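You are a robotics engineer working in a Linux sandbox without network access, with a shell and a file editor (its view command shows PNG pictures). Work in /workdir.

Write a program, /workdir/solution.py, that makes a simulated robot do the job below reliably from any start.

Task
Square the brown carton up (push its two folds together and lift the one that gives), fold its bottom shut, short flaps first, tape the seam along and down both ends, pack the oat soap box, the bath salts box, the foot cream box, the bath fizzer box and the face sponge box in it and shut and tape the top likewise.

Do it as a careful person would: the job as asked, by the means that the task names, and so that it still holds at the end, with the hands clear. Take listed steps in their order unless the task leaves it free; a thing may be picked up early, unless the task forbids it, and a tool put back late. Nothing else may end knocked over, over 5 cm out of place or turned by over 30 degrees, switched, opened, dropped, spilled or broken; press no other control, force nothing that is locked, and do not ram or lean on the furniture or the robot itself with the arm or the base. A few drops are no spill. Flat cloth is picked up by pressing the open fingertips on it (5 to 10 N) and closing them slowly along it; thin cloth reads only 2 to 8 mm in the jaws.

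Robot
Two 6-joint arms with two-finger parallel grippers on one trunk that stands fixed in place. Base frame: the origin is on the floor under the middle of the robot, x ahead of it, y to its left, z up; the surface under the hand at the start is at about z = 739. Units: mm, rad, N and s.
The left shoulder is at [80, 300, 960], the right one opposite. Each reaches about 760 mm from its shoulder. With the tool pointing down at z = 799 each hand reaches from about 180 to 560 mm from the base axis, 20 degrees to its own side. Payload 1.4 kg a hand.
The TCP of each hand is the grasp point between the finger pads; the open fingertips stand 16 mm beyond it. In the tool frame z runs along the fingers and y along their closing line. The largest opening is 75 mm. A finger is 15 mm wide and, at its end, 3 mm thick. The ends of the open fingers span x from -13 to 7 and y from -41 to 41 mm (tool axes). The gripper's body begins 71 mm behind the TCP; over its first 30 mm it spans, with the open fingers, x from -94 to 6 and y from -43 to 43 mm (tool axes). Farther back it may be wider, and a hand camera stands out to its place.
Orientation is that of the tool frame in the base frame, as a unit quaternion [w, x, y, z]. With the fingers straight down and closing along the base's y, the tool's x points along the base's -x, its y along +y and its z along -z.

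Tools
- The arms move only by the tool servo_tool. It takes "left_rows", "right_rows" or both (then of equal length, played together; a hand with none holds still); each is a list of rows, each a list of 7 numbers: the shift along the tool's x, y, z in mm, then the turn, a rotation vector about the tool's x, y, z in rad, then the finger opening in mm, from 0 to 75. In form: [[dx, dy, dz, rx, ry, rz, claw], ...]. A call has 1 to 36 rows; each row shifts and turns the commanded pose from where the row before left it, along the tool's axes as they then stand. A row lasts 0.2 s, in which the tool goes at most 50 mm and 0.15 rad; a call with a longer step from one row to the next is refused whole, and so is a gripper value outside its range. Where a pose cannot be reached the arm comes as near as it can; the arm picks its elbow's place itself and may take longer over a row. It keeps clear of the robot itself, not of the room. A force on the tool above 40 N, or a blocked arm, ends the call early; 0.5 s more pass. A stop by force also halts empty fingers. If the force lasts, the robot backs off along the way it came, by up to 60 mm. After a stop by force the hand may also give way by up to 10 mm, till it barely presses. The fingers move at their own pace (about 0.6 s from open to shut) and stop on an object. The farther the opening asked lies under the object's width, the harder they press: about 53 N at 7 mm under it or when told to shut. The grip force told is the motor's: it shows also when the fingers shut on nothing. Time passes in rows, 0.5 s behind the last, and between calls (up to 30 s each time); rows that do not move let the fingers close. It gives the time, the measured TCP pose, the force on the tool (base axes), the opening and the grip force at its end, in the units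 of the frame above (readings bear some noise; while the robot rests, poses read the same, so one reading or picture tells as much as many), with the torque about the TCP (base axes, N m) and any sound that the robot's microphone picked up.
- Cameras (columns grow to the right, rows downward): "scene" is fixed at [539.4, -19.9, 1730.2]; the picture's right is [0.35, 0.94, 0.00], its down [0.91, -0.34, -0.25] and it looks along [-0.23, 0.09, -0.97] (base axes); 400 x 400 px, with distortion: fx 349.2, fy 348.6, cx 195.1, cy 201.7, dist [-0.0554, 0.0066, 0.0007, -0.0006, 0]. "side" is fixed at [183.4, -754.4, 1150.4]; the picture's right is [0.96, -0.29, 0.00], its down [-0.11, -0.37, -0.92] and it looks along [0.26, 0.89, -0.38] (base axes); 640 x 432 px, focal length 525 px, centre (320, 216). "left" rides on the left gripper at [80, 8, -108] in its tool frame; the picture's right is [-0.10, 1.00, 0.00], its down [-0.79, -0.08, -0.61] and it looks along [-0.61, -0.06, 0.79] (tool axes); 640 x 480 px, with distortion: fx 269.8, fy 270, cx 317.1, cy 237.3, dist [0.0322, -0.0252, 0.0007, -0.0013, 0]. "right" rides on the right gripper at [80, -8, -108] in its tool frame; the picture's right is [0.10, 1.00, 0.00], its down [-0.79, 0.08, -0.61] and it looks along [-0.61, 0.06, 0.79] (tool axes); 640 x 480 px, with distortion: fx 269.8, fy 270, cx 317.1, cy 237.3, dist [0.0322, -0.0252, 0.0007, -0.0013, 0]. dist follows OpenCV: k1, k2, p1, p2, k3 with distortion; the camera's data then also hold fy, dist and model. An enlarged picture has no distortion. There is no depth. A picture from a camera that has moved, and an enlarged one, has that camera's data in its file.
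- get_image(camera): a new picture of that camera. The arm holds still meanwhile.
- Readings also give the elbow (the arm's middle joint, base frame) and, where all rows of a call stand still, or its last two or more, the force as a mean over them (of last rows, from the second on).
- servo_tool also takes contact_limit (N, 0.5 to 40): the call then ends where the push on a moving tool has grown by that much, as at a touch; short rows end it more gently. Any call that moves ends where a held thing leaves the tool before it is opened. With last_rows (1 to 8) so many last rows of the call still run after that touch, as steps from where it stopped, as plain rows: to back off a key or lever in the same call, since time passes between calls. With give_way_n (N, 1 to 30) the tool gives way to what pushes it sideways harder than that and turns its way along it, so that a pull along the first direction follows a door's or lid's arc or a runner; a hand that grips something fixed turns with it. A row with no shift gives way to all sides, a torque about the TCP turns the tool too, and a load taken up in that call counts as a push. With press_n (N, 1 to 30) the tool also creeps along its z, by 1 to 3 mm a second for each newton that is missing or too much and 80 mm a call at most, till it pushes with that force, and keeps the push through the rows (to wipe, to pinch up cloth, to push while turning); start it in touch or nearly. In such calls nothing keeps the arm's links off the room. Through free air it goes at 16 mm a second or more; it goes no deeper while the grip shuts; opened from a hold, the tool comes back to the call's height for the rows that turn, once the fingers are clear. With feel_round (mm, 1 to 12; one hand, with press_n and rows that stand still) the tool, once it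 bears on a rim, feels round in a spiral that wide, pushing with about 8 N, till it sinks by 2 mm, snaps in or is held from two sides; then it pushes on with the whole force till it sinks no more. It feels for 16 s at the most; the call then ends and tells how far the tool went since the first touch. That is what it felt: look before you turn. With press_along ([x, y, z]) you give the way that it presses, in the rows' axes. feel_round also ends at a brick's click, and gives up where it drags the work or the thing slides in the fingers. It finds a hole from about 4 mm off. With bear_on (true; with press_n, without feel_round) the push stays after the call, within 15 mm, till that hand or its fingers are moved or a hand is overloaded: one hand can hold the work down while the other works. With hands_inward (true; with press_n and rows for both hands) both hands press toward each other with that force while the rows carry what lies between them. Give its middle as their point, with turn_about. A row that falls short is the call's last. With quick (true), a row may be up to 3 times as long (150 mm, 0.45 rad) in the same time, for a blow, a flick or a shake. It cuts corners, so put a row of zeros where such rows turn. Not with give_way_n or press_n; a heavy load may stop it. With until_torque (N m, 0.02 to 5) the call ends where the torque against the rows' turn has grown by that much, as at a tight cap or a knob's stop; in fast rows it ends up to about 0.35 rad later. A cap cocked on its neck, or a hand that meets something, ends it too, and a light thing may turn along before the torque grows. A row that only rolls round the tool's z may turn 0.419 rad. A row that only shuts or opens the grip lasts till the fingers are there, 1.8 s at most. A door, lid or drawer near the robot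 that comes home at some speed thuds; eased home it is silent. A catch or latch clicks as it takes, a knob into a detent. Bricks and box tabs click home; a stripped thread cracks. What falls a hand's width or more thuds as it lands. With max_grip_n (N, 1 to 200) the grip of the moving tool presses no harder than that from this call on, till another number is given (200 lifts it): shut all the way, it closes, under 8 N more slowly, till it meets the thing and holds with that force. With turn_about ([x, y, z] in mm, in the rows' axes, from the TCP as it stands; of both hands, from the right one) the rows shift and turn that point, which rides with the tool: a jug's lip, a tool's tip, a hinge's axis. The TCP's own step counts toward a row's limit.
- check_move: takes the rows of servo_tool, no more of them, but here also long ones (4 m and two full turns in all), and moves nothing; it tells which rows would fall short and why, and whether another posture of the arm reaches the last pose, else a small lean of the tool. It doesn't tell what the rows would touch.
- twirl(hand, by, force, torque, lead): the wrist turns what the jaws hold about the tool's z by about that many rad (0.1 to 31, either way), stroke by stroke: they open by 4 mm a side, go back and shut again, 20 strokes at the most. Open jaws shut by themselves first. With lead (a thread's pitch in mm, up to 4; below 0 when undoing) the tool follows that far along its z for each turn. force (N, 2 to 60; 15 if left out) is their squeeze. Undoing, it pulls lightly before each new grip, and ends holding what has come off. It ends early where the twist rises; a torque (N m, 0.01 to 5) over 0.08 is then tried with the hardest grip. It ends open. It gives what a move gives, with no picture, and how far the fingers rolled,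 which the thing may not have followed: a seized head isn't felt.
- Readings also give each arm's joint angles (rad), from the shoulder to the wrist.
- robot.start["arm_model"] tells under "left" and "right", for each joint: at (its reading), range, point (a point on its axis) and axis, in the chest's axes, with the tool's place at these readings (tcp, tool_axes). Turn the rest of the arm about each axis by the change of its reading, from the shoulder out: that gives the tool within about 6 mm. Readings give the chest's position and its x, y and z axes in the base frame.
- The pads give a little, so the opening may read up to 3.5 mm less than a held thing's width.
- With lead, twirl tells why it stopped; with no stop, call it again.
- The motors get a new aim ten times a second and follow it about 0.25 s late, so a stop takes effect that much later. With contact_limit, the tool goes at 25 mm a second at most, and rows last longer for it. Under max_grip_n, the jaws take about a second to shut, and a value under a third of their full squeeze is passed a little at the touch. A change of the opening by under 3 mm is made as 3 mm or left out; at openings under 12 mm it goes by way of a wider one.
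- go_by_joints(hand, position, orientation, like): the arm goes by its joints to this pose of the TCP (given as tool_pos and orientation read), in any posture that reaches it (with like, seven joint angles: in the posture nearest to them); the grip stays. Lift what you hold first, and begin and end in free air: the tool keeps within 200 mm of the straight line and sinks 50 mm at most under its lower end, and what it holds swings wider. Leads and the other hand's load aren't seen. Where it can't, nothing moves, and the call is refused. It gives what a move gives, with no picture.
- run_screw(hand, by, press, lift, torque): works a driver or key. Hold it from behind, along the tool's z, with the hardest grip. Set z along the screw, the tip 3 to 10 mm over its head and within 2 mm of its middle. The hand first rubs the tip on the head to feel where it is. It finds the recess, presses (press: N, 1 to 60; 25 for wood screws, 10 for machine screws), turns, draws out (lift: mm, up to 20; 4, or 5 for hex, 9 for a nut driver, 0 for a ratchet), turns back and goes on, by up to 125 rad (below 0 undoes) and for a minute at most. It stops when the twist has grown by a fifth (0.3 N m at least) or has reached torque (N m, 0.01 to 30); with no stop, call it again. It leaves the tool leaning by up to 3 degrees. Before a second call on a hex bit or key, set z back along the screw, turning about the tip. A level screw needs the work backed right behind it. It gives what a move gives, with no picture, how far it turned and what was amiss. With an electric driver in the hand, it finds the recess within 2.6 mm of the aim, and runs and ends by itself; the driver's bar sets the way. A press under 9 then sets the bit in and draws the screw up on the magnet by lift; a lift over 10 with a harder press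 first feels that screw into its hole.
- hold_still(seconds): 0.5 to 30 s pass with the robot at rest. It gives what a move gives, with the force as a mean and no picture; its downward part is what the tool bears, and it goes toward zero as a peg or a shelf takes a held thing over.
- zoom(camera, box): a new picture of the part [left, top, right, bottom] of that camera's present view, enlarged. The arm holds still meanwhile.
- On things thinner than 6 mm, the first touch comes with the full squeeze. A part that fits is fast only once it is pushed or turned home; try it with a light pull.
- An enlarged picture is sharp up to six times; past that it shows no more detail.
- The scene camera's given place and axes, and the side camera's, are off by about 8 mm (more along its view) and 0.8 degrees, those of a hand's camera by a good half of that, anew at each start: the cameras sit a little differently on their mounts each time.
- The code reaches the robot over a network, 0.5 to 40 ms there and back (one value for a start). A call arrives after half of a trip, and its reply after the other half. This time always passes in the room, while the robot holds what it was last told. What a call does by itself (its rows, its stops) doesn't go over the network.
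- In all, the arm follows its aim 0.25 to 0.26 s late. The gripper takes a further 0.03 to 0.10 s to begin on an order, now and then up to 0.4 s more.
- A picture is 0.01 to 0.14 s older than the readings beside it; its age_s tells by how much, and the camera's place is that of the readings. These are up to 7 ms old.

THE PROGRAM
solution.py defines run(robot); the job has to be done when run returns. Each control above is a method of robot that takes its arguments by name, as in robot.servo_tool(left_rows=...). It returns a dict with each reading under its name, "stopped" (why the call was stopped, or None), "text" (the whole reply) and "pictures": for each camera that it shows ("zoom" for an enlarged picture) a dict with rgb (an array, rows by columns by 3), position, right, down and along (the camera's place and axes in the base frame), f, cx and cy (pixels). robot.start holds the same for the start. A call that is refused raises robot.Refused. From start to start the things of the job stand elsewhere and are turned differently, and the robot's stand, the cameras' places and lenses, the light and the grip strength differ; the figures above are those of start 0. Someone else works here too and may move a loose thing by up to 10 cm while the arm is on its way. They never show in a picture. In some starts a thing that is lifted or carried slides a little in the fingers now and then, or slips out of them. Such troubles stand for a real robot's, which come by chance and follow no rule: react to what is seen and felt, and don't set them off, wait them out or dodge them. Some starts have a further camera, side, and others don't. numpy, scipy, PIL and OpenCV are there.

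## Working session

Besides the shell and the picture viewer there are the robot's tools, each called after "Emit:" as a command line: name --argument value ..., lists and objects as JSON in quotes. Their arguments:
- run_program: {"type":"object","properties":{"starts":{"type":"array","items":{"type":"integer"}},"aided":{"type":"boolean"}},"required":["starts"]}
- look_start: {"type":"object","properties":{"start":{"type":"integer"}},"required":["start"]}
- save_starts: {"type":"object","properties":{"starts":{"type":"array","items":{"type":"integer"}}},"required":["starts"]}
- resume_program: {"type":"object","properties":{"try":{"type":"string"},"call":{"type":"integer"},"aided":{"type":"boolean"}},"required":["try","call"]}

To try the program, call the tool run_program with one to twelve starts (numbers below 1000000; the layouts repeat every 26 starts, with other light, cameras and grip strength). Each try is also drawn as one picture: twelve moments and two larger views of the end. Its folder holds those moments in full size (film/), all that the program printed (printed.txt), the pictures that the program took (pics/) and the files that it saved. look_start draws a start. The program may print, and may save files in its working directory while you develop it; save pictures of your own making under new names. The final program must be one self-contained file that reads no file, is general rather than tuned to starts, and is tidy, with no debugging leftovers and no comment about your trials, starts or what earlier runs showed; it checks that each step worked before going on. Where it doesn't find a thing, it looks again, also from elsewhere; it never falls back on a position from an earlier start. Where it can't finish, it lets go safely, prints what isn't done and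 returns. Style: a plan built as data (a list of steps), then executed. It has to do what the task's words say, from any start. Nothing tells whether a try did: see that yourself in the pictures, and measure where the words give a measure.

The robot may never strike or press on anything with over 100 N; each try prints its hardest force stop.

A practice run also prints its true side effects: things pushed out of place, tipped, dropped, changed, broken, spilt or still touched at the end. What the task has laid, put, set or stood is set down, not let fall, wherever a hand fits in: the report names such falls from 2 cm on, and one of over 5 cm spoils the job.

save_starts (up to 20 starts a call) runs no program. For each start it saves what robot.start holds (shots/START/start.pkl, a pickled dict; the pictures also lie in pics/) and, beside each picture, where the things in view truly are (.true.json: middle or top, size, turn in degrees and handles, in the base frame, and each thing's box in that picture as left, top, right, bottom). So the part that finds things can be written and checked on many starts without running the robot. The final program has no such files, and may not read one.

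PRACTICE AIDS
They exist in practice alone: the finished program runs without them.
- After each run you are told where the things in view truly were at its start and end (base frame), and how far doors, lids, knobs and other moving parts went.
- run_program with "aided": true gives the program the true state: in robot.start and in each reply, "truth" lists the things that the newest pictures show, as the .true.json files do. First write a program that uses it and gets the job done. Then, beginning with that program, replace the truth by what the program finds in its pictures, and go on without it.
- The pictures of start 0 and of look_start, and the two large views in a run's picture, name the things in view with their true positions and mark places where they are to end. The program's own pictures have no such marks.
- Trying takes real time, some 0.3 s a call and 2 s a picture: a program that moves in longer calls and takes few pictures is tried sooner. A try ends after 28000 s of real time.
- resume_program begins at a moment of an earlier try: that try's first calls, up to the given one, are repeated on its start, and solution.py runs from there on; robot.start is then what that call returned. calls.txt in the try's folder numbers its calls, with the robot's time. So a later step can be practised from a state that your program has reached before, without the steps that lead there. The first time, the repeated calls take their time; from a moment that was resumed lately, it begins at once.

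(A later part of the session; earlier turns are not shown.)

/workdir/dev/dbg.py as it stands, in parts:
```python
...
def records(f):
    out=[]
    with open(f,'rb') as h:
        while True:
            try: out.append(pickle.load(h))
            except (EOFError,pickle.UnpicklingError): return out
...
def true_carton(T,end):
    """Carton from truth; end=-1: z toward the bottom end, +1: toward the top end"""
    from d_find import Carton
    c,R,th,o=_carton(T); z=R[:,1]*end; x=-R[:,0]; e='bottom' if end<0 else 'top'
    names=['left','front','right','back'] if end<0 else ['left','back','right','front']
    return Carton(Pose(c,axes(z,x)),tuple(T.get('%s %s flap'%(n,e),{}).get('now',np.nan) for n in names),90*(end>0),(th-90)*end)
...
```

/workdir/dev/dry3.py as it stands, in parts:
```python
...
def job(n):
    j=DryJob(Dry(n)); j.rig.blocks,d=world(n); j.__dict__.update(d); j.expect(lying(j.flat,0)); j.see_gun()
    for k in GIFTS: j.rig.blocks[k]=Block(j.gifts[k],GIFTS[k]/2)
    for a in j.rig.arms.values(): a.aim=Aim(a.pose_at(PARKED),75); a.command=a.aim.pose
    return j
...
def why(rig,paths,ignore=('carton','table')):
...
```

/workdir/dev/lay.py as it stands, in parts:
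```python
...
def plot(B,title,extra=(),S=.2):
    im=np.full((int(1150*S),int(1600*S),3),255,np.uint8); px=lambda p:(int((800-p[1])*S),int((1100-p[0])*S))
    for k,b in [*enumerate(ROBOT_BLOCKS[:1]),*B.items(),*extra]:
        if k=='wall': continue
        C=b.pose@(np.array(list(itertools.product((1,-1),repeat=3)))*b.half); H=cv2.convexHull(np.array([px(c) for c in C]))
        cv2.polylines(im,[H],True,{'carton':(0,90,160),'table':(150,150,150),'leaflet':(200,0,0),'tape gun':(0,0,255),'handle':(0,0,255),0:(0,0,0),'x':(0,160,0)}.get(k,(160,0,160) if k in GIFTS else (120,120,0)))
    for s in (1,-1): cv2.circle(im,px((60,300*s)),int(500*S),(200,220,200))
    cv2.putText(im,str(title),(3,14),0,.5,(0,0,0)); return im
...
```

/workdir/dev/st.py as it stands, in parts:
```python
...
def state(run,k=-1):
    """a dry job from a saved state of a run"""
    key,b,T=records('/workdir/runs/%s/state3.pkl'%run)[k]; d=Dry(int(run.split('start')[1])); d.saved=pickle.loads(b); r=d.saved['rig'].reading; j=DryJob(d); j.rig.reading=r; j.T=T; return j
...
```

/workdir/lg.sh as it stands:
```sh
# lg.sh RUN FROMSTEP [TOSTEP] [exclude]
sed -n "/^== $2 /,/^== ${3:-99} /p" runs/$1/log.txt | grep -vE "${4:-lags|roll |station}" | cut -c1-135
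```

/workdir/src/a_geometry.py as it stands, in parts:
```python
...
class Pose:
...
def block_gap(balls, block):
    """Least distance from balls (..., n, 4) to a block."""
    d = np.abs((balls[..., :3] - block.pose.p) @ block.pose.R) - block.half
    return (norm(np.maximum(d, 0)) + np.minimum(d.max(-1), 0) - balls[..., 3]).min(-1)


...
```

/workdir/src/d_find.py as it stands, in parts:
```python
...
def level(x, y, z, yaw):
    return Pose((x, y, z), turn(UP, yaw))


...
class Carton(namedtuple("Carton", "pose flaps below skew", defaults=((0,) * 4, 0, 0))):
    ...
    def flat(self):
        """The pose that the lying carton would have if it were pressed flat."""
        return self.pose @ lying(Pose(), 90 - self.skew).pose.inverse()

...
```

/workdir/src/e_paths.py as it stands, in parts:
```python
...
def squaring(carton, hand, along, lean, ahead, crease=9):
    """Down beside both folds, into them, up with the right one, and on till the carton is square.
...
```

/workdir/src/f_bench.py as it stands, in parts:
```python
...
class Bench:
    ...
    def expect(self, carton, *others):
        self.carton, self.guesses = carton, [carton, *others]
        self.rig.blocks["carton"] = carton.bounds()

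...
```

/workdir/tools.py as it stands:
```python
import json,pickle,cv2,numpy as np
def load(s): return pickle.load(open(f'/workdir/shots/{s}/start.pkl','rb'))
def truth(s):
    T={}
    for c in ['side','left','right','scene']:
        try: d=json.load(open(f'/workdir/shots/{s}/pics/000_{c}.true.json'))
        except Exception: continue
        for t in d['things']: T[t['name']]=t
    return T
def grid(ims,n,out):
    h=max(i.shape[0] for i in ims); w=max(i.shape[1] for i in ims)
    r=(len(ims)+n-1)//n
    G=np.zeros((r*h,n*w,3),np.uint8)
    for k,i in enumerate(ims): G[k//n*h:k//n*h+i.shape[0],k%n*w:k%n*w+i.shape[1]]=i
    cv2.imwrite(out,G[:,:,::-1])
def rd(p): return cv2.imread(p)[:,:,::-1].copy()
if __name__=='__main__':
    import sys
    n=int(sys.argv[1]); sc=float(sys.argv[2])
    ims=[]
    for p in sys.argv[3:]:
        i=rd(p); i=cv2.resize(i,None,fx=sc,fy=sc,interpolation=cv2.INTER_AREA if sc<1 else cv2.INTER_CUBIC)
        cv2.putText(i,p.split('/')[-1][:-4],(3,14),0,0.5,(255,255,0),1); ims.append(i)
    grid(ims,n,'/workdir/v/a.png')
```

```bash
cd /workdir && sed -n '/def is_upright/,/^def lying/p' src/d_find.py | head -80; for s in 14 19; do echo "--- $s"; sh lg.sh 088_start$s 3 6 'lags' | cut -c1-220; done
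```

```text
    def is_upright(self):
        return self.pose.R[2, 2] > 0.9

    @property
    def is_shut(self):
        return min(self.flaps[1::2]) > 80

    def at(self, pose):
        """The carton at a pose; once it has stood, it takes the end to the robot's left for its +x."""
        if pose.R[1, 0] > 0 or not (self.below or self.is_upright):
            return self._replace(pose=pose)
        return self._replace(pose=pose @ level(0, 0, 0, 180), flaps=self.flaps[2:] + self.flaps[:2])

    def moved(self, move):
        """The carton shifted along x and y, and turned."""
        return self._replace(pose=Pose(self.pose.p + (*move[:2], 0), turn(UP, move[2]) @ self.pose.R))

    def course(self, last, steps):
        return [self._replace(pose=self.pose.toward(last, t)) for t in np.linspace(0, 1, steps + 1)]

    def bent(self, k, angle):
        return self._replace(flaps=(*self.flaps[:k], angle, *self.flaps[k + 1:]))

    def bounds(self):
        low, high = 54 if self.below else 126, 54 + 72 * cos(min(90, *np.abs(self.flaps)))
        half = vec(114 + 72 * sin(self.skew) ** 2, 4 + 75 * cos(self.skew), (high + low) / 2)
        return Block(self.pose @ Pose(UP * (high - low) / 2), half)

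    def panels(self):
        """Four walls, four flaps at the end that is worked on, four at the other."""
        short = turn(UP, -self.skew)
        sides = [Pose(112 * EX, short), level(*short @ EY * 77, 90)]
        sides = [self.pose @ level(0, 0, 0, yaw) @ side for yaw in (0, 180) for side in sides]
        halves = [vec(0, 77, 47), vec(0, 112, 51)] * 2
        panels = list(map(Block, sides, halves))
        for s, angles in ((1, self.flaps), (-1, [self.below] * 4)):
            for side, half, angle in zip(sides, halves, angles):
                hinge = side @ Pose(s * half[2] * UP, turn(EY, -s * angle))
                panels.append(Block(hinge @ Pose(s * 37.5 * UP), vec(0, half[1] - 3, 37.5)))
        return panels


def lying(flat, angle):
--- 14
== 3 stand it with its (260 s, #108)
  station 0.06 (413 -64.1 125 90) 
  standing the carton up 0.16 (left 36 1) 
   saw carton 400,-66 az125 sk0.9 f0,1,1,-4 q60,25 | err 0,1,1 a0.4 sk1.2 f0,0,0,-4
== 4 fold the short bottom (317 s, #120)
  station 0.17 (400 -65.5 125 0) 
  a short flap 0.37 (right 24 1 0) 
#124 creased R e[ 2 -2  3] F[-1  0  1] w3 c[403 -65 870] az125 w-89 th89.4 kb-4 lb46 ft1 lt1
   saw carton 403,-63 az125 sk0.2 f23,2,0,-4 q62 | err 0,1,1 a0.0 sk0.4 f23,0,0,-4
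  a short flap 0.39 (right -24 -1 -22) 
#137 creased R e[-1  1  2] F[0 1 1] w3 c[405 -65 870] az125 w-89 th89.9 kb-4 lb23 rb47
   saw carton 405,-64 az126 sk0.4 f23,1,24,-3 q59 | err 0,1,0 a0.3 sk0.3 f23,0,23,-4
  station 0.16 (420 -64 123 23) 
  slide 0.31 (420,-64/122 ([  0.   0. -22.] [1. 0. 0.] ((-75 10 30) (0 40 55)))) 
   saw carton 416,-63 az123 sk4.0 f23,1,23,-4 q59 | err 0,2,1 a0.2 sk4.1 f23,0,23,-4
  station 0.21 (416 -63.5 124 0) 
  the short flaps 0.39 ((15 0) (15 -30)) 
#163 in L e[-3  4  0] F[ 3 -5  6] w0 R e[  5 -10   2] F[-3  3  3] w0 c[417 -65 870] az123 w-89 th87.5 kb-4 fb-2 lb144 rb144 lt1
   saw carton 417,-64 az123 sk2.4 f85,-1,89,-4 q62 | err 0,1,1 a-0.0 sk2.5 f86,-2,87,-4
== 5 fold the long bottom (424 s, #173)
  station 0.13 (477 -54.1 159 133) 
  slide 0.23 (476,-54/159 ([  0.   0. -22.] [-0. -1. -0.] ((0 55 55) (75 40 0)))) 
   saw carton 477,-56 az158 sk2.1 f83,0,89,-4 q63 | err -1,1,1 a-0.2 sk2.6 f86,-2,87,-4
  station 0.25 (477 -56 158 0) 
  a long flap 0.49 (0 right ([ 0.   0.7 -0.7] 58 -0.807)) 
#195 long R e[ 1 -5  5] F[-1 -1  1] w0 c[488 -35 874] az158 w-86 th89.7 kb-4 fb48 lb87 rb87 ft-1
   saw carton 482,-47 az157 sk0.4 f82,29,88,-3 q62 | err 0,0,1 a-0.5 sk1.0 f86,29,87,-4
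  a long flap 0.39 (80 right ([ 0.5 -0.7 -0.5] 56.8 1.46)) 
#206 long R e[6 3 7] F[-1 -1  0] w0 c[487 -35 870] az158 w-89 th89.6 kb60 fb29 lb88 rb88 kt1 lt1
   saw carton 484,-37 az159 sk0.8 f85,29,85,45 q61 | err -1,1,1 a-0.1 sk1.0 f86,29,87,44
fold the long bottom flaps over them: a long flap has not been folded
  tips [ 206.2 -153.9  128.5] [ 85.5 263.8 130.8] [600, 412]
#214 L e[-4  0 -2] F[-2  0 -2] w75 R e[ 0 -3  3] F[1 0 0] w75 c[485 -39 869] az159 w-89 th89.0 kb44 fb29 lb86 rb87 ft1 lt1
   saw carton 484,-38 az159 sk0.7 f84,29,86,45 q61 | err -1,1,1 a-0.5 sk1.0 f86,29,87,44
  station 0.15 (484 -37.7 159 0) 
  a long flap 0.40 (80 left ([ 0.5  0.7 -0.5] 61.3 -1.18)) 
#230 long L e[-2  2 -4] F[-1  0 -1] w0 c[507 -17 870] az129 w-89 th89.7 kb44 fb29 lb86 rb87 lt2
   saw carton 507,-16 az129 sk1.2 f83,28,87,45 q64 | err 0,1,1 a-0.3 sk0.3 f86,29,87,44
fold the long bottom flaps over them: a long flap has not been folded
  tips [256.5  -9.1 129.2] [-52.9 294.7 128.3] [600, 412]
#238 L e[-1 -1 -2] F[0 0 0] w75 R e[ 0 -2  1] F[0 0 0] w75 c[507 -17 870] az129 w-89 th89.7 kb44 fb29 lb86 rb87 lt2
   saw carton 507,-16 az129 sk1.5 f84,28,87,46 q61 | err 0,1,1 a-0.6 sk0.3 f86,29,87,44
  station 0.14 (477 -55.7 158 106) 
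  slide 0.11 (491,-35/129 ([  0.   0. -22.] [1. 0. 0.] ((0 10 45) (0 55 55)))) 
   saw carton 495,-32 az127 sk1.8 f83,30,88,45 q62 | err -1,2,1 a0.2 sk1.1 f86,29,87,44
  station 0.14 (465 -102 139 100) 
  slide 0.20 (464,-101/139 ([ 60.   0. -22.] [-0. -1. -0.] ((0 55 55) (75 10 30)))) 
   saw carton 464,-105 az138 sk1.3 f85,28,87,44 q62 | err 1,2,1 a0.2 sk1.1 f86,28,87,44
  station 0.25 (464 -105 138 0) 
  a long flap 0.30 (80 left ([ 0.5  0.7 -0.5] 61.3 -1.18)) 
#287 long L e[-1  2 -3] F[-1  0 -2] w0 c[504 -82 870] az122 w-89 th89.7 kb44 fb29 lb86 rb87 lt2
   saw carton 504,-80 az122 sk0.4 f84,29,87,46 q63 | err 1,3,1 a0.5 sk0.3 f86,29,87,44
fold the long bottom flaps over them: a long flap has not been folded
  tips [255.8 -22.8 125.5] [-84.4 303.7 126.8] [600, 412]
#295 L e[-3  1 -2] F[ 0  0 -1] w75 R e[-1 -3 -1] F[ 0  2 -1] w75 c[504 -82 869] az121 w-89 th89.7 kb44 fb29 lb86 rb87 lt2
STOPPED
--- 19
== 3 stand it with its (267 s, #97)
  station -0.08 (406 190 97.9 73) 
  standing the carton up 0.02 (right -72 -1) 
   saw carton 381,154 az126 sk1.9 f0,1,0,-12 q56,24 | err -1,-2,2 a-0.4 sk2.1 f0,1,0,-13
== 4 fold the short bottom (330 s, #107)
  station 0.15 (411 174 107 76.1) 
  slide 0.28 (410,173/106 ([  0. -35. -22.] [1. 0. 0.] ((-75 10 45) (0 40 45)))) 
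  >> left hand out of reach, approached as far as the arm can: row 11 (row 11: the arm would meet the robot's body; short by 11.0 mm an
   saw carton 396,159 az134 sk13.0 f-1,3,2,-13 q57 | err 0,-3,2 a-0.2 sk14.3 f-1,1,0,-13
  station 0.15 (411 169 106 74) 
  slide 0.23 (411,168/106 ([  0. -35. -22.] [1. 0. 0.] ((-75 10 45) (0 55 45)))) 
   saw carton 389,157 az134 sk13.5 f0,1,0,-13 q56 | err -2,-2,2 a-0.3 sk14.2 f-1,1,0,-13
  station 0.15 (419 167 106 87.6) 
  slide 0.25 (419,166/106 ([  0. -35. -22.] [1. 0. 0.] ((-75 10 45) (0 55 45)))) 
   saw carton 385,152 az136 sk13.3 f0,1,0,-13 q57 | err -1,-2,2 a-0.9 sk14.1 f-1,1,0,-13
  station 0.15 (415 152 104 94) 
  slide 0.20 (415,152/104 ([  0. -35. -22.] [1. 0. 0.] ((-75 10 45) (0 40 55)))) 
   saw carton 393,146 az138 sk14.3 f-1,0,0,-13 q58 | err 0,-2,2 a0.1 sk14.7 f-1,1,0,-13
  station 0.14 (408 146 102 87) 
  slide 0.28 (400,146/120 ([  0. -35. -22.] [1. 0. 0.] ((-75 10 30) (0 55 55)))) 
   saw carton 401,146 az134 sk13.9 f-1,1,0,-13 q57 | err -1,-2,2 a0.1 sk14.5 f-1,1,0,-13
  a short flap 0.07 (right 48 1 0) 
#194 creased L e[1 0 0] F[ 0  1 -1] w0 R e[8 2 7] F[0 0 1] w2 c[414 157 870] az139 w-88 th84.2 kb-13 fb-2 lb45
   saw carton 413,153 az140 sk6.7 f23,0,-1,-13 q59 | err 0,-2,2 a0.1 sk6.7 f22,-2,0,-13
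  a short flap 0.18 (right -48 -1 0) 
#205 creased L e[1 0 0] F[0 0 0] w0 R e[4 3 2] F[0 0 0] w2 c[414 149 866] az146 w-89 th86.1 kb-13 fb-1 lb22 rb46 rt-1
   saw carton 414,147 az145 sk3.9 f22,-2,22,-12 q57 | err 0,-2,2 a0.1 sk4.0 f22,-1,23,-13
  station 0.15 (414 117 121 78) 
  slide 0.21 (413,117/121 ([  0.   0. -22.] [1. 0. 0.] ((-75 10 30) (0 55 55)))) 
   saw carton 414,118 az121 sk4.1 f22,0,22,-15 q58 | err -2,-1,2 a0.2 sk4.0 f22,-1,23,-13
  station 0.25 (414 118 122 0) 
  the short flaps 0.25 ((15 0) (15 -30)) 
#233 in L e[-5  3 -2] F[ 2 -4  5] w0 R e[ 4 -8 -2] F[1 4 5] w0 c[417 119 866] az121 w-89 th87.4 kb-13 fb-1 lb144 rb144 rt-1
   saw carton 416,117 az121 sk2.3 f88,-1,91,-15 q60 | err -1,-3,2 a-0.2 sk2.6 f88,-1,89,-13
== 5 fold the long bottom (641 s, #243)
  station 0.12 (476 6.63 161 205) 
  slide 0.26 (445,61/141 ([  0.   0. -22.] [1. 0. 0.] ((-75 10 30) (0 55 55)))) 
   saw carton 446,61 az141 sk2.1 f85,0,88,-14 q63 | err -1,-2,2 a0.4 sk2.6 f87,-1,87,-13
  station 0.14 (476 1.09 162 107) 
  slide 0.31 (475,1/161 ([  0.   0. -22.] [-0. -1. -0.] ((0 40 45) (0 10 45)))) 
   saw carton 480,-2 az164 sk2.3 f86,2,87,-13 q61 | err -1,-2,2 a-0.3 sk2.6 f87,-1,86,-13
  station 0.17 (480 -2.1 161 8) 
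  a long flap 0.42 (0 left ([ 0.5  0.7 -0.5] 61 -0.996)) 
#282 long L e[ 6 -3  6] F[0 0 1] w0 c[485  -2 866] az164 w-89 th89.6 kb-13 fb58 lb88 rb87 ft1 rt-1
   saw carton 483,-4 az164 sk1.4 f85,47,88,-13 q60 | err -2,-2,2 a-0.8 sk0.7 f87,45,87,-13
  a long flap 0.38 (80 right ([ 0.5 -0.7 -0.5] 61.3 1.18)) 
#293 long R e[ 4  0 -5] F[ 0  0 -1] w0 c[484   0 866] az164 w-89 th88.3 kb-14 fb45 lb88 rb86 kt2
   saw carton 484,-2 az164 sk1.9 f85,45,87,-15 q65 | err 0,-2,2 a1.0 sk1.7 f88,45,86,-14
fold the long bottom flaps over them: a long flap has not been folded
  tips [ 231.8 -120.2  129.9] [ 77.5 244.7 139.1] [600, 412]
#301 L e[ 2 -2  3] F[0 1 1] w75 R e[ 1  2 -1] F[0 0 0] w75 c[484   0 866] az163 w-89 th88.3 kb-14 fb45 lb88 rb86 kt2
   saw carton 483,-2 az163 sk2.1 f85,46,89,-15 q60 | err -1,-2,2 a0.8 sk1.7 f88,45,86,-14
  station 0.17 (483 -2.41 160 8) 
  slide 0.31 (482,-2/159 ([  0.   0. -22.] [-0. -1. -0.] ((0 40 45) (0 10 45)))) 
   saw carton 484,-7 az162 sk2.5 f86,46,89,-15 q59 | err -2,-2,2 a1.6 sk2.6 f89,45,86,-14
  station 0.21 (484 -6.5 162 0) 
  a long flap 0.36 (80 right ([ 0.5 -0.7 -0.5] 61.3 1.18)) 
#331 long R e[ 5  1 -6] F[ 0 -2  0] w0 c[486  -3 866] az162 w-89 th88.1 kb-14 fb45 lb88 rb86 kt2
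   saw carton 485,-6 az162 sk2.2 f85,46,87,-15 q64 | err -1,-3,2 a-0.6 sk1.9 f88,45,86,-14
fold the long bottom flaps over them: a long flap has not been folded
  tips [ 239.1 -113.5  129.8] [ 67.7 245.8 141.9] [600, 412]
#339 L e[ 0 -1  2] F[-1  0  1] w75 R e[3 1 1] F[1 0 0] w74 c[486  -3 866] az162 w-89 th88.1 kb-14 fb45 lb88 rb86 kt2
   saw carton 485,-6 az162 sk2.4 f85,46,87,-15 q64 | err -1,-3,2 a-0.6 sk1.9 f88,45,86,-14
  station 0.21 (485 -6.46 162 0) 
  a long flap 0.36 (80 right ([ 0.5 -0.7 -0.5] 61.3 1.18)) 
#355 long R e[ 2  0 -9] F[0 0 0] w0 c[486  -6 866] az162 w-89 th88.0 kb-14 fb45 lb88 rb86 kt2
   saw carton 485,-8 az162 sk2.3 f85,45,87,-16 q63 | err 0,-2,2 a-0.3 sk2.0 f88,45,86,-14
fold the long bottom flaps over them: a long flap has not been folded
  tips [ 236.8 -116.5  128.9] [ 71.6 244.2 142.3] [600, 412]
#363 L e[ 1 -1  2] F[ 0  0 -1] w75 R e[0 2 2] F[1 0 0] w75 c[486  -5 866] az162 w-89 th88.0 kb-14 fb45 lb88 rb86 kt2
STOPPED
```

```bash
cd /workdir && cat dev/lay.py dev/st.py dev/dry3.py; sh lg.sh 088_start19 0 3 'lags' | cut -c1-200; ls runs/088_start19 runs/088_start19/film
```

```text
import sys; sys.path.insert(0,'/workdir/dev')
from dry3 import *
def plot(B,title,extra=(),S=.2):
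    im=np.full((int(1150*S),int(1600*S),3),255,np.uint8); px=lambda p:(int((800-p[1])*S),int((1100-p[0])*S))
    for k,b in [*enumerate(ROBOT_BLOCKS[:1]),*B.items(),*extra]:
        if k=='wall': continue
        C=b.pose@(np.array(list(itertools.product((1,-1),repeat=3)))*b.half); H=cv2.convexHull(np.array([px(c) for c in C]))
        cv2.polylines(im,[H],True,{'carton':(0,90,160),'table':(150,150,150),'leaflet':(200,0,0),'tape gun':(0,0,255),'handle':(0,0,255),0:(0,0,0),'x':(0,160,0)}.get(k,(160,0,160) if k in GIFTS else (120,120,0)))
    for s in (1,-1): cv2.circle(im,px((60,300*s)),int(500*S),(200,220,200))
    cv2.putText(im,str(title),(3,14),0,.5,(0,0,0)); return im
if __name__=='__main__':
    I=[]
    for n in range(13,26):
        try: I.append(plot(job(n).rig.blocks,n,S=.18))
        except Exception as e: print(n,e)
    while len(I)%5: I.append(I[0]*0)
    cv2.imwrite('/workdir/v/a.png',np.vstack([np.hstack(I[k:k+5]) for k in range(0,len(I),5)]))
import sys,os; os.environ['DRY']='1'; sys.path.insert(0,'/workdir/dev')
from dry3 import *
def state(run,k=-1):
    """a dry job from a saved state of a run"""
    key,b,T=records('/workdir/runs/%s/state3.pkl'%run)[k]; d=Dry(int(run.split('start')[1])); d.saved=pickle.loads(b); r=d.saved['rig'].reading; j=DryJob(d); j.rig.reading=r; j.T=T; return j
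import json
from f3 import draw,crop
def view(j,run,name):
    """a calibrated view of a run's picture (only its own hand is masked)"""
    f='/workdir/runs/%s/pics/%s'%(run,name); d=json.load(open(f+'.json')); d=d.get('camera',d); d['rgb']=tools.rd(f+'.png'); c=name.split('_')[1].replace('zoom','scene'); e=j.eyes
    v=View(c,d,np.array([[0,0,-5000,1.]]))
    if c in SIDE: q=e.angles(v); v.pose=j.rig.arms[c].pose_at(q)@e.mounts[c]; v.balls=j.rig.arms[c].balls(q,70)[0]
    v.pose=v.pose@e.slips[c]; return v.masked()
"""dry3.py STARTS(comma) step step ...: offline run from a calibrated survey"""
import sys,os; os.environ['DRY']='1'; sys.path[:0]=['/workdir/dev','/workdir','/workdir/src']
from devjob import *
import tools,traceback
import g_job
g_job.bare_spots=lambda *a:0; g_job.bare_spots.contrasts=0
class Refused(Exception): pass
class Dry:
    Refused=Refused
    def __init__(s,n): s.S=s.start=tools.load(n%26); s.t=0; s.saved=None; s.seen=set()
    def rep(s,**k):
        r=dict(s.S,text='clock:',pictures={},clock=s.t,stopped=None); r.update(k)
        for h,a in s.rig.arms.items():
            P=tool_pose(h,a.joints()); q=Rotation.from_matrix(P.R).as_quat(); F=a.aim.force
            r[h+'_tool_pos']=list(P.p); r[h+'_orientation']=[q[3],*q[:3]]; r[h+'_width']=max(a.aim.grip,22 if a.load.weight else 3); r[h+'_force']=list(-F)
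        return r
    def servo_tool(s,max_grip_n=None,**k):
        s.t+=.2*max(len(v) for v in k.values())+.5
        for h,a in s.rig.arms.items():
            m=a.solve(a.aim.pose)[1]; B=[k for k,b in [*enumerate(ROBOT_BLOCKS),*s.rig.blocks.items()] if k not in('carton','table','tape gun','handle',*GIFTS) and block_gap(a.balls(a.joints()),b)[0]<3]
            w=(h,*[f.lineno for f in traceback.extract_stack() if 'g_job' in f.filename])
            if h+'_rows' in k and (m<.01 or B) and w not in s.seen: print('  !',w,'margin %.2f'%m,B); s.seen.add(w)
        if max_grip_n:
            h=list(k)[0][:-5]; a=s.rig.arms[h].aim; B=[b for n,b in s.rig.blocks.items() if n in GIFTS and norm(b.pose.p-a.pose.p)<40]
            if not B and a.grip==0: return s.rep()|{h+'_width':22}
            if B and a.grip==0: return s.rep()|{h+'_width':2*B[0].half[np.abs(a.pose.R[:,1]@B[0].pose.R).argmax()]}
        return s.rep()
    def hold_still(s,seconds): s.t+=seconds; return s.rep()
    def get_image(s,camera): return s.rep(pictures={camera:s.S['pictures'][camera]})
    def zoom(s,camera,box): return s.rep(pictures={'zoom':s.S['pictures'][camera]})
class DryJob(Dev):
    def see_gun(s,views=None): s.mark('tape gun',s.gun)
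    def see_gift(s,name,views=None): pass
    def see_load(s,*a): return 0
    def roll(s,*a): return Job.roll(s,*a) or 1
    def see_packed(s,n,box,views=None): s.packed[n]=Block(Pose((0,50*SLOTS[n].side,-25)),GIFTS[n]/2); s.rig.blocks.pop(n,0)
    def see_carton(s,views=None): views or s.eyes.watch(s.carton.pose.p); s.expect(s.carton)
def world(n):
    f='/workdir/cal/w%d.pkl'%n
    if not os.path.exists(f) and n>12:
        d=pickle.loads(records(sorted(glob.glob('/workdir/runs/*_start%d/state3.pkl'%n))[-1])[1][1]); B=d['rig'].blocks
        V=records(sorted(glob.glob('/workdir/runs/*_start%d/views.pkl'%n))[-1])[0]; B['table']=d['table']=tb=find_table(V[1],d['height']); B['wall']=Block(tb.pose@Pose((0,tb.half[1]+200,0)),vec(1500,200,1500))
        pickle.dump((B,dict(table=tb,height=d['height'],gun=d['gun'],gun_home=d['gun'],gifts={k:B[k].pose for k in GIFTS},flat=d['carton'].flat)),open(f,'wb'))
    if not os.path.exists(f):
        if n<13: V,T,e,z,m=pickle.load(open('/workdir/cal/%d.pkl'%n,'rb'))
        else:
            S=tools.load(n); T=tools.truth(n); z=T['brown carton']['foot_top_z'][0]; rg=Rig(Dry(n)); bl=np.vstack([a.balls(a.joints())[0] for a in rg.arms.values()]); V=[View(c,S['pictures'][c],bl).masked() for c in ('scene','scene','left','right')]
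        tb=find_table(V,z); P=lambda k:level(*T[k]['centre'],T[k]['yaw'])
        B={'table':tb,'leaflet':find_leaflet(V[1:4]+V[10:12]+V[18:],tb),'wall':Block(tb.pose@Pose((0,tb.half[1]+200,0)),vec(1500,200,1500))}
        for k in ('gift tray','tape tray'): B[k]=Block(P(k),vec(*T[k]['size'])/2)
        G=T['red tape gun']; gun=level(*G['handles'][0],G['yaw'])@Pose((233,-33,0))
        pickle.dump((B,dict(table=tb,height=z,gun=gun,gun_home=gun,gifts={k:P(k) for k in GIFTS},flat=P('brown carton')@Pose((75,0,z+7-T['brown carton']['centre'][2])))),open(f,'wb'))
    return pickle.load(open(f,'rb'))
def job(n):
    j=DryJob(Dry(n)); j.rig.blocks,d=world(n); j.__dict__.update(d); j.expect(lying(j.flat,0)); j.see_gun()
    for k in GIFTS: j.rig.blocks[k]=Block(j.gifts[k],GIFTS[k]/2)
    for a in j.rig.arms.values(): a.aim=Aim(a.pose_at(PARKED),75); a.command=a.aim.pose
    return j
if __name__=='__main__':
    for n in map(int,sys.argv[1].split(',')):
        print('#####',n); j=job(n)
        try: j.do(*(list(map(int,sys.argv[2:])) or [1]),tries=1)
        except Stop: pass
def why(rig,paths,ignore=('carton','table')):
    for h,P in paths.items():
        o=[]
        for a in P:
            q,m=rig.arms[h].solve(a.pose); b=rig.arms[h].balls(q,a.grip); lim=np.minimum(q-JOINT_LOW,JOINT_HIGH-q)
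            C=[(m-.05,'j%d'%lim.argmin() if lim.min()<=m else 'reach')]+[(block_gap(b[:,6:],k)[0]/25,'near%d'%i) for i,k in enumerate(a.near)]+[(block_gap(b,k)[0]/60,str(n)[:6]) for n,k in [*enumerate(ROBOT_BLOCKS),*rig.blocks.items()] if n not in ignore]
            o.append('%.2f:%s'%min(C))
        print('   ',h,*o)
== 0 find the things on (1 s, #1)
   saw tape gun 841,-121 az35
   saw oat soap box 164,470 az122 | err 1,3,2 a-4.7
   saw bath salts box 236,522 az131 | err 1,1,2 a-0.5
   saw foot cream box 260,417 az40 | err 0,0,2 a-0.3
   saw bath fizzer box 274,327 az34 | err 0,1,2 a-0.4
   saw face sponge box 344,383 az41 | err 1,-1,2 a-2.3
   saw carton 469,93 az133 sk90.0 f0,0,0,0 q69 | err 84,-42,3 a137.5 sk88.0 f0,0,0,0
== 1 push the carton's folds (100 s, #41)
  station 0.16 (469 93.1 121 24) 
  slide 0.31 (468,93/121 ([25. -3.  0.] [115.   0.   0.] ((0 10 0) (0 40 0)))) 
   saw carton 470,94 az126 sk90.0 f0,0,0,0 q68 | err -1,0,0 a-0.9 sk88.0 f0,0,0,0
  station 0.17 (470 94.2 126 0) 
  squaring 0.17 ((-20 30 0) (-20 30 0.6)) 
  shut  ([ 3. -2.  3.] [ 3.  8. -2.] 364 13) 
#60 shut L e[10 -3  3] F[-11  15   4] w0 R e[-6  8  1] F[ 10 -14   4] w13 c[479  85 746] az127 w0 th2.0 
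   saw carton 463,99 az126 sk50.9 f-2,1,-1,0 q60,33,35,39,30,24 | err 0,0,-1 a-0.6 sk52.0 f0,0,0,0
== 2 square the carton up (161 s, #72)
  squaring 0.18 ((-20 30 0) (-20 30 0.6)) 
#76 square L e[ 5 -3  3] F[-2  3  4] w0 R e[-8  5  2] F[ 3 -1  3] w57 c[427 150 820] az127 w0 th97.6 
  >> left hand out of reach, approached as far as the arm can: row 6 (row 6: the arm would meet the robot's body; short by 13.0 mm and 
#81 over L e[ 22 -14 -31] F[2 1 0] w0 R e[-8 -7 -6] F[ 0 -4  9] w57 c[380 221 797] az125 w0 th135.0 fb1
  >> left hand out of reach, approached as far as the arm can: row 1 (row 1: the arm would meet the robot's body; short by 18.0 mm and 
   saw carton NOTHING 31,29,27,31,27,27
   saw carton 391,210 az121 sk0.3 f2,1,2,2 q54,44,29,29,30,33 | err -11,16,0 a0.4 sk-14.6 f0,1,0,0
== 3 stand it with its (267 s, #97)
runs/088_start19:
calls.txt
film
film.png
log.txt
pics
printed.txt
solution.py
state3.pkl
views.pkl

runs/088_start19/film:
00_0s.png
01_28s.png
02_95s.png
03_121s.png
04_150s.png
05_234s.png
06_348s.png
07_521s.png
08_600s.png
09_727s.png
10_881s.png
11_901s.png
```

```bash
cd /workdir && python3 tools.py 3 0.8 runs/088_start19/film/0{0,4,5,6,7}*.png runs/088_start17/film/11*.png && python3 -c "
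import sys; sys.path.insert(0,'dev')
from lay import *
I=[]
for n in range(26):
    try: I.append(plot(job(n).rig.blocks,n,S=.17))
    except Exception as e: print(n,e)
while len(I)%7: I.append(I[0]*0)
cv2.imwrite('/workdir/v/b.png',np.vstack([np.hstack(I[k:k+7]) for k in range(0,len(I),7)]))
"
```

```text
(no output)
```

View /workdir/v/a.png

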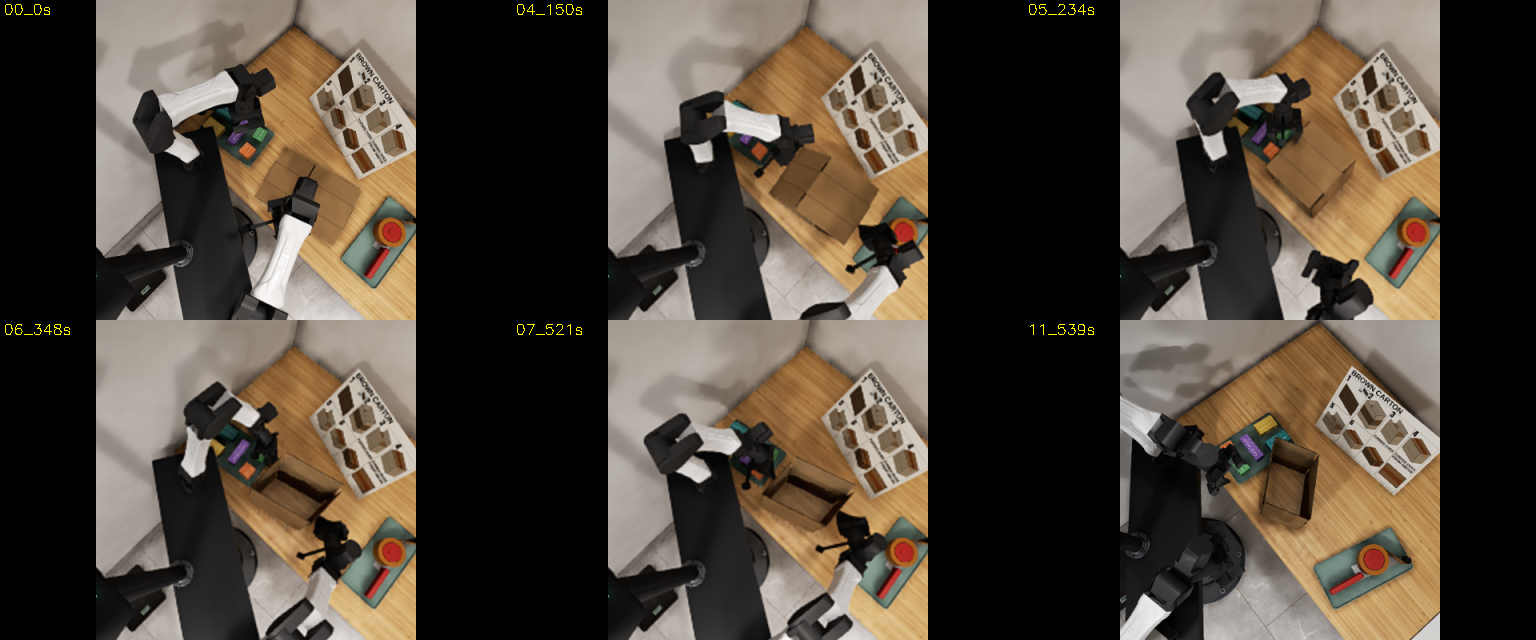

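View /workdir/v/b.png

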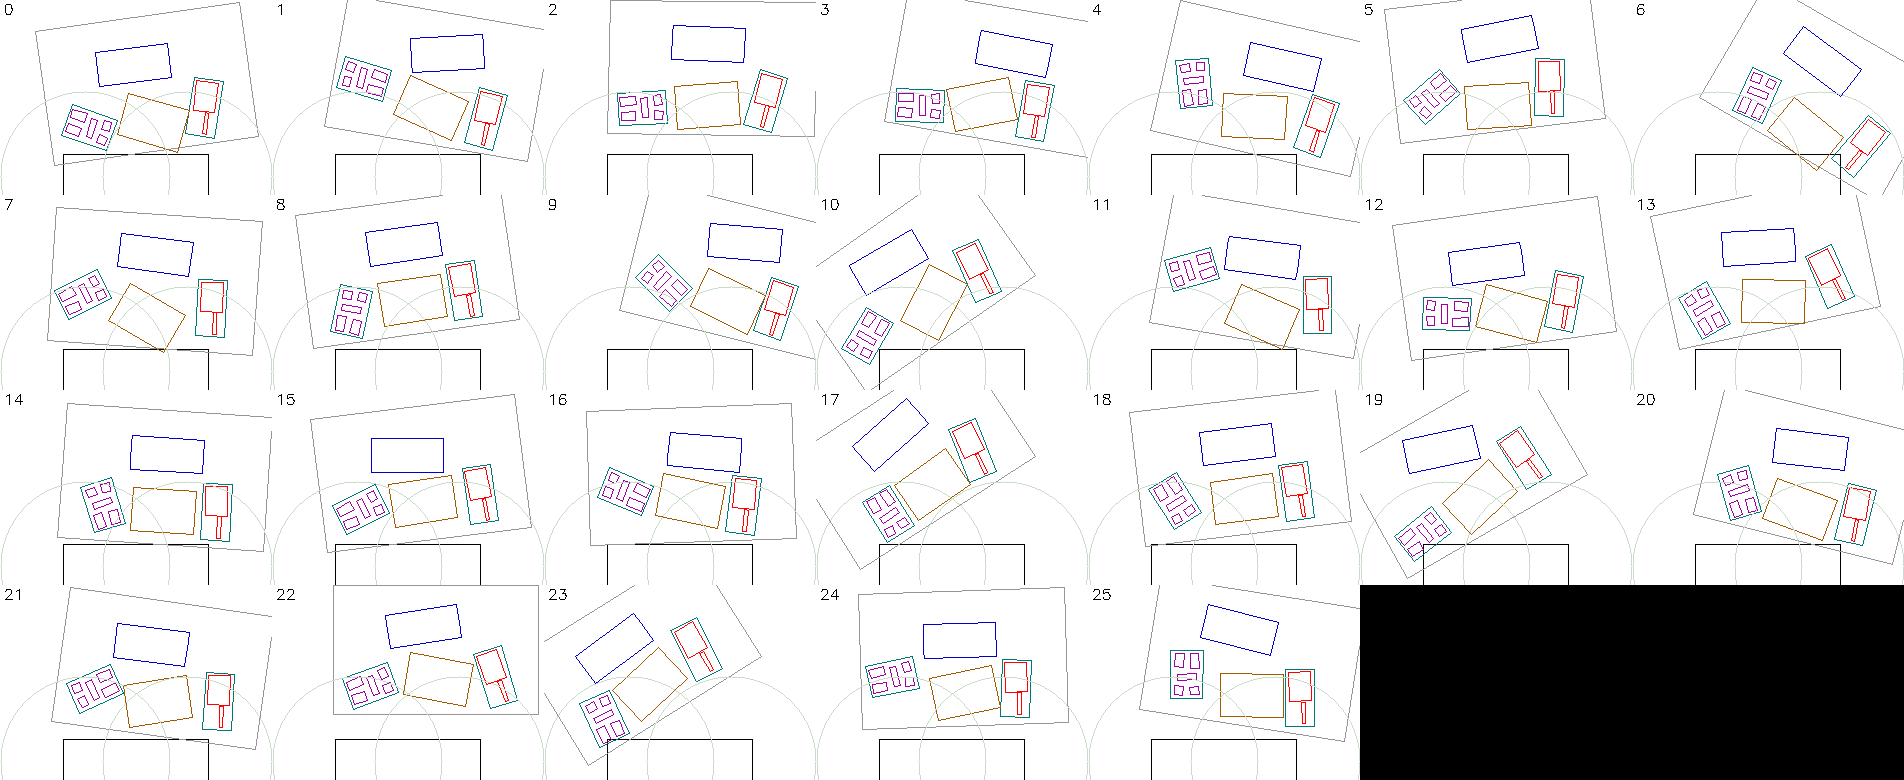

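```bash
cd /workdir && for d in runs/08[5678]_start*; do [ -f $d/log.txt ] && grep -q '^== 3' $d/log.txt && echo "$(basename $d): $(grep -B1 '^== 3' $d/log.txt | head -1 | sed 's/ *saw carton//; s/ f[-0-9,]* q[0-9,]*//; s/ f[-0-9,]*$//') => $(grep -A4 '^== 3' $d/log.txt | grep -v '^==' | head -3| sed 's/ *saw carton//; s/standing the carton up//; s/station//; s/ q[0-9,]* | err.* a[-0-9.]*//' | tr '\n' ' ' | cut -c1-150)"; done | grep -v "^08[56].*XX" | tail -32
```

```text
085_start15:  446,3 az84 sk-2.4 | err 0,0,1 a-0.6 sk-2.3 =>    0.15 (416 -56.6 80.9 75.1)     0.27 (right -48 -1)   NOTHING 46,27 
085_start17:  447,173 az120 sk-1.5 | err 3,2,-7 a0.3 sk-2.4 =>    0.03 (477 133 84.8 122)     0.15 (right -72 -1)   NOTHING 41,31 
085_start18:  506,17 az71 sk0.3 | err 0,2,0 a0.6 sk-2.3 =>    0.14 (431 -13.1 83.2 105)     0.37 (right -60 -1)   422,3 az83 sk1.3 f0,1,1,-3 sk1.8 f1,0,0,-3 
085_start22:  572,-73 az83 sk-1.3 | err 2,0,-1 a0.1 sk-2.2 =>    0.07 (452 -72.8 83.6 120)     0.21 (right -60 -1)   446,-67 az83 sk0.1 f0,1,2,-2 sk0.2 f1,1,0,0 
085_start24:  470,19 az70 sk-1.6 | err 1,0,-3 a0.2 sk-2.2 =>    0.16 (440 18.9 86.7 62)     0.26 (right -60 -1)   425,28 az86 sk-1.6 f2,1,1,-1 sk-0.7 f1,1,0,-3 
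088_start10:  405,229 az117 sk-1.3 | err 1,1,-2 a-0.0 sk-2.3 =>    0.06 (420 209 85 89)     0.16 (right -72 -1)   NOTHING 43,27 
088_start11:  467,-119 az64 sk-2.0 | err -3,0,1 a-0.4 sk-2.3 =>    0.14 (422 -119 101 117)     0.26 (left 60 1)   417,-125 az101 sk1.2 f0,-1,0,1 sk1.1 f0,0,0,1 
088_start14:  443,-24 az105 sk-0.7 | err -1,2,-2 a-0.1 sk-2.2 =>    0.06 (413 -64.1 125 90)     0.16 (left 36 1)   400,-66 az125 sk0.9 f0,1,1,-4 sk1.2 f0,0,0,-4 
088_start17:  435,165 az121 sk-1.9 | err 1,4,0 a-0.1 sk-2.3 =>    0.07 (480 145 77.2 137)     0.19 (right -72 -1)   NOTHING 35,32 
088_start19:  391,210 az121 sk0.3 | err -11,16,0 a0.4 sk-14.6 =>    -0.08 (406 190 97.9 73)     0.02 (right -72 -1)   381,154 az126 sk1.9 f0,1,0,-12 sk2.1 f0,1,0,-13 
088_start20:  517,-108 az67 sk-1.6 | err 0,-1,-1 a-0.0 sk-1.5 =>    0.13 (472 -98.1 115 142)     0.27 (left 60 1)   465,-102 az115 sk0.5 f-1,0,0,1 sk-0.1 f0,0,0,1 
088_start23:  498,294 az113 sk0.2 | err 4,-2,-3 a-0.6 sk-2.4 =>    0.12 (453 184 61.3 223)     0.26 (right -60 -1)   465,212 az61 sk13.3 f3,1,-3,2 sk16.8 f1,0,1,-1 
088_start25:  475,-34 az79 sk-1.3 | err -1,1,-1 a-0.5 sk-2.4 =>    0.15 (475 -33.9 79.1 0)     0.15 (right -60 -1)   456,-23 az78 sk-1.0 f2,3,-1,-6 sk-0.9 f0,0,0,-4 
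088_start3:  524,-71 az86 sk-1.8 | err 0,0,-1 a-0.1 sk-2.3 =>    0.14 (479 -111 110 108)     0.25 (left 60 1)   478,-97 az107 sk1.0 f14,2,-1,-1 sk7.8 f1,0,1,-2 
088_start6:  463,-159 az75 sk-2.1 | err 0,1,-1 a0.1 sk-2.3 =>    0.14 (433 -159 120 118)     0.32 (left 60 1)   427,-166 az119 sk-0.3 f2,2,-1,-4 sk-0.1 f1,1,0,-3 
088_start9:  496,-179 az66 sk-2.0 | err 2,-2,0 a0.7 sk-2.3 =>    0.08 (451 -179 103 117)     0.19 (left 72 1)   454,-184 az102 sk0.2 f1,3,1,-2 sk0.3 f1,0,0,-1 
```

```bash
cd /workdir && sh lg.sh 088_start0 1 3 'XXX' | cut -c1-230; echo; for d in runs/08[78]_start*; do [ -f $d/log.txt ] && grep -q '^== 1 ' $d/log.txt && echo "$(basename $d): $(sed -n '/^== 1 /,/^== 2 /p' $d/log.txt | grep -E '^  (shut|squaring|slipped)' | tr -s ' ' | tr '\n' ' ' | cut -c1-250)"; done
```

```text
== 1 push the carton's folds (104 s, #41)
  station -0.14 (470 -92.2 87 115) 
  slide 0.23 (470,-92/86 ([25. -3.  0.] [115.   0.   0.] ((0 25 0) (0 10 0)))) 
  lags  (-2,1/-1,0 0,0/0,0 3,-2/2,0 3,-3/2,0 14,-1/22,3 13,1/28,5 2,0/16,5 -1,0/8,4 -1,-1/6,4 -1,-1/6,4) 
   saw carton 463,-99 az83 sk90.0 f0,0,0,0 q69 | err 1,-4,1 a0.7 sk88.0 f0,0,0,0
  station -0.05 (463 -99.1 83.2 0) 
  squaring -0.05 ((0 42 0.2) (0 30 0.6)) 
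  slipped  (0 14.6) 
#64 slipped L e[-26 -86  17] F[-1  3  0] w0 R e[-42  81  13] F[ 0 -1  0] w15 c[ 445 -193  751] az86 w0 th2.0 
push the carton's folds together and lift the one that gives: a fingertip has slipped over its fold
  tips [ 85.2 -10.8 -26.7] [-133.3  -23.3    9. ] [600, 318, 304]
#65 L e[-26 -86  17] F[-1  3  0] w0 R e[-42  81  13] F[ 0 -1  0] w15 c[ 445 -193  751] az86 w0 th2.0 
   saw carton 446,-195 az87 sk90.0 f0,0,0,0 q43,71,42,34,32,32 | err 1,-3,4 a1.1 sk88.0 f0,0,0,0
  station -0.17 (491 -65.4 99.4 162) 
push the carton's folds together and lift the one that gives: the arms have no room for moving the carton
  tips [ 212.9 -216.4  182.9] [-101.3 -219.2   97.8] [600, 316, 192, 180]
#78 L e[-2  0  1] F[ 0  0 -1] w75 R e[-1  1  0] F[1 0 0] w75 c[ 445 -193  743] az86 w-1 th2.0 
   saw carton 446,-194 az86 sk90.0 f0,0,0,0 q72 | err 0,-2,0 a0.6 sk88.0 f0,0,0,0
  station -0.18 (476 -64.2 103 165) 
push the carton's folds together and lift the one that gives: the arms have no room for moving the carton
  tips [ 247.7 -182.2   35. ] [ -68.9 -258.1  126.6] [600, 316, 192, 180]
#91 L e[0 0 3] F[-1  0 -1] w75 R e[-1  2  0] F[0 0 1] w75 c[ 445 -193  747] az86 w0 th2.0 
STOPPED

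088_start0:  squaring -0.05 ((0 42 0.2) (0 30 0.6))   slipped (0 14.6)  
088_start10:  squaring 0.22 ((0 36 0.2) (0 30 0.6))   shut ([ 5. -1. 2.] [ 6. 10. -1.] 362 13.2)  
088_start11:  squaring 0.26 ((20 42 0.6) (20 42 0))   shut ([ 8. -7. -1.] [ 1. 8. -1.] 359 7.8)  
088_start14:  squaring 0.01 ((0 42 0) (0 30 0))   shut ([ 3. -4. 2.] [-5. 8. -1.] 363 13.2)  
088_start17:  squaring 0.09 ((-20 30 0.4) (-20 42 0.6))   shut ([ 9. -3. 2.] [ 4. 8. -1.] 360 7.8)  
088_start19:  squaring 0.17 ((-20 30 0) (-20 30 0.6))   shut ([ 3. -2. 3.] [ 3. 8. -2.] 364 13)  
088_start20:  squaring 0.01 ((-20 30 0.4) (-20 30 0.4))   shut ([ 6. -6. -0.] [ 8. 2. -2.] 363 12.4)  
088_start23:  squaring 0.19 ((-20 30 0.2) (-20 42 0.6))   shut ([ 6. -1. 3.] [ 4. 10. -2.] 358 7.2)  
088_start25:  squaring 0.18 ((-20 36 0.2) (-20 30 0.4))   shut ([ 8. -5. 1.] [ 7. 4. -1.] 364 12.5)  
088_start3:  squaring -0.11 ((-20 42 0.2) (-20 36 0.6))   shut ([ 5. -4. 2.] [ 7. 1. -2.] 362 9.6)  
088_start6:  squaring 0.21 ((20 30 0.6) (20 30 0))   shut ([ 7. -9. -2.] [-1. 8. -2.] 361 12.6)  
088_start9:  squaring -0.00 ((-20 36 0.4) (-20 42 0))   shut ([ 6. -8. -1.] [-2. 6. -2.] 359 7.8)  
```

```bash
cd /workdir && cat > /tmp/a.py <<'E'
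import sys; sys.path.insert(0,'/workdir/dev')
from st import *
for run in ['088_start%d'%k for k in (0,3,9,14,17,20)]:
    R=records('/workdir/runs/%s/views.pkl'%run)
    R=[r for r in R if r[0]=='carton']
    j=state(run,1)
    T0=j.T
    for k,r in enumerate(R[:5]):
        T=r[2]
        c=true_carton(T,-1)
        if c.skew<85: break
        last=T,c
    T,c=last if run!='088_start0' else (R[1][2],true_carton(R[1][2],-1))
    c=c._replace(skew=90)
    o=[]
    for name,x in (('gift tray',-113),('tape tray',263)):
        b=j.rig.blocks[name]; t=T.get(name) or T0[name]; tb=Block(level(*t['centre'],t['yaw']),vec(*t['size'])/2)
        for al in (-20,0,20):
            p=c.flat@Pose((8-75,al,-7))@vec(x,0,6); o.append('%d/%d'%(block_gap(np.array([[*p,0.]]),b),block_gap(np.array([[*p,0.]]),tb)))
        o.append('|')
    print(run,*o, tb.half*2, b.half*2)
    if run=='088_start0':
        j.expect(c); paths={h:squaring(c,h,*op) for h,op in zip(SIDE,((0,42,.2),(0,30,.6)))}; why(j.rig,paths)
        for r in R[:4]: print(r[2].get('tape tray',{}).get('centre'),r[2].get('tape tray',{}).get('yaw'))
E
python3 /tmp/a.py; grep -n "" runs/088_start0/calls.txt | sed -n 60,65p | cut -c1-200
```

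```text
088_start0 75/76 95/96 114/116 | 22/20 23/21 23/21 | [170. 335.  13.] [170. 335.  12.]
    left 0.38:reach 0.45:reach 0.43:reach 0.43:reach 0.47:reach 0.51:reach 0.56:reach 0.57:face s 0.18:face s 0.11:face s
    right 0.48:tape g -0.06:tape t -0.06:tape t -0.06:tape t 0.23:tape t 0.59:tape g 0.68:j2 0.69:j2 0.73:j2 0.77:j2
[466.0, -402.0, 746.0] -99.0
None None
None None
None None
088_start3 46/46 49/48 52/51 | 27/28 27/28 28/28 | [170. 335.  13.] [170. 335.  12.]
088_start9 35/33 29/26 23/20 | 29/32 27/30 24/27 | [170. 335.  13.] [170. 335.  12.]
088_start14 265/264 250/249 234/233 | 375/379 393/397 411/415 | [170. 335.  13.] [170. 335.  12.]
60:60 146.8 s servo_tool
61:61 151.4 s servo_tool
62:62 153.9 s servo_tool
63:63 155.4 s servo_tool
64:64 157.1 s servo_tool
65:65 157.1 s get_imageTraceback (most recent call last):
  File "/tmp/a.py", line 17, in <module>
    b=j.rig.blocks[name]; t=T.get(name) or T0[name]; tb=Block(level(*t['centre'],t['yaw']),vec(*t['size'])/2)
                                           ~~^^^^^^
KeyError: 'tape tray'
```

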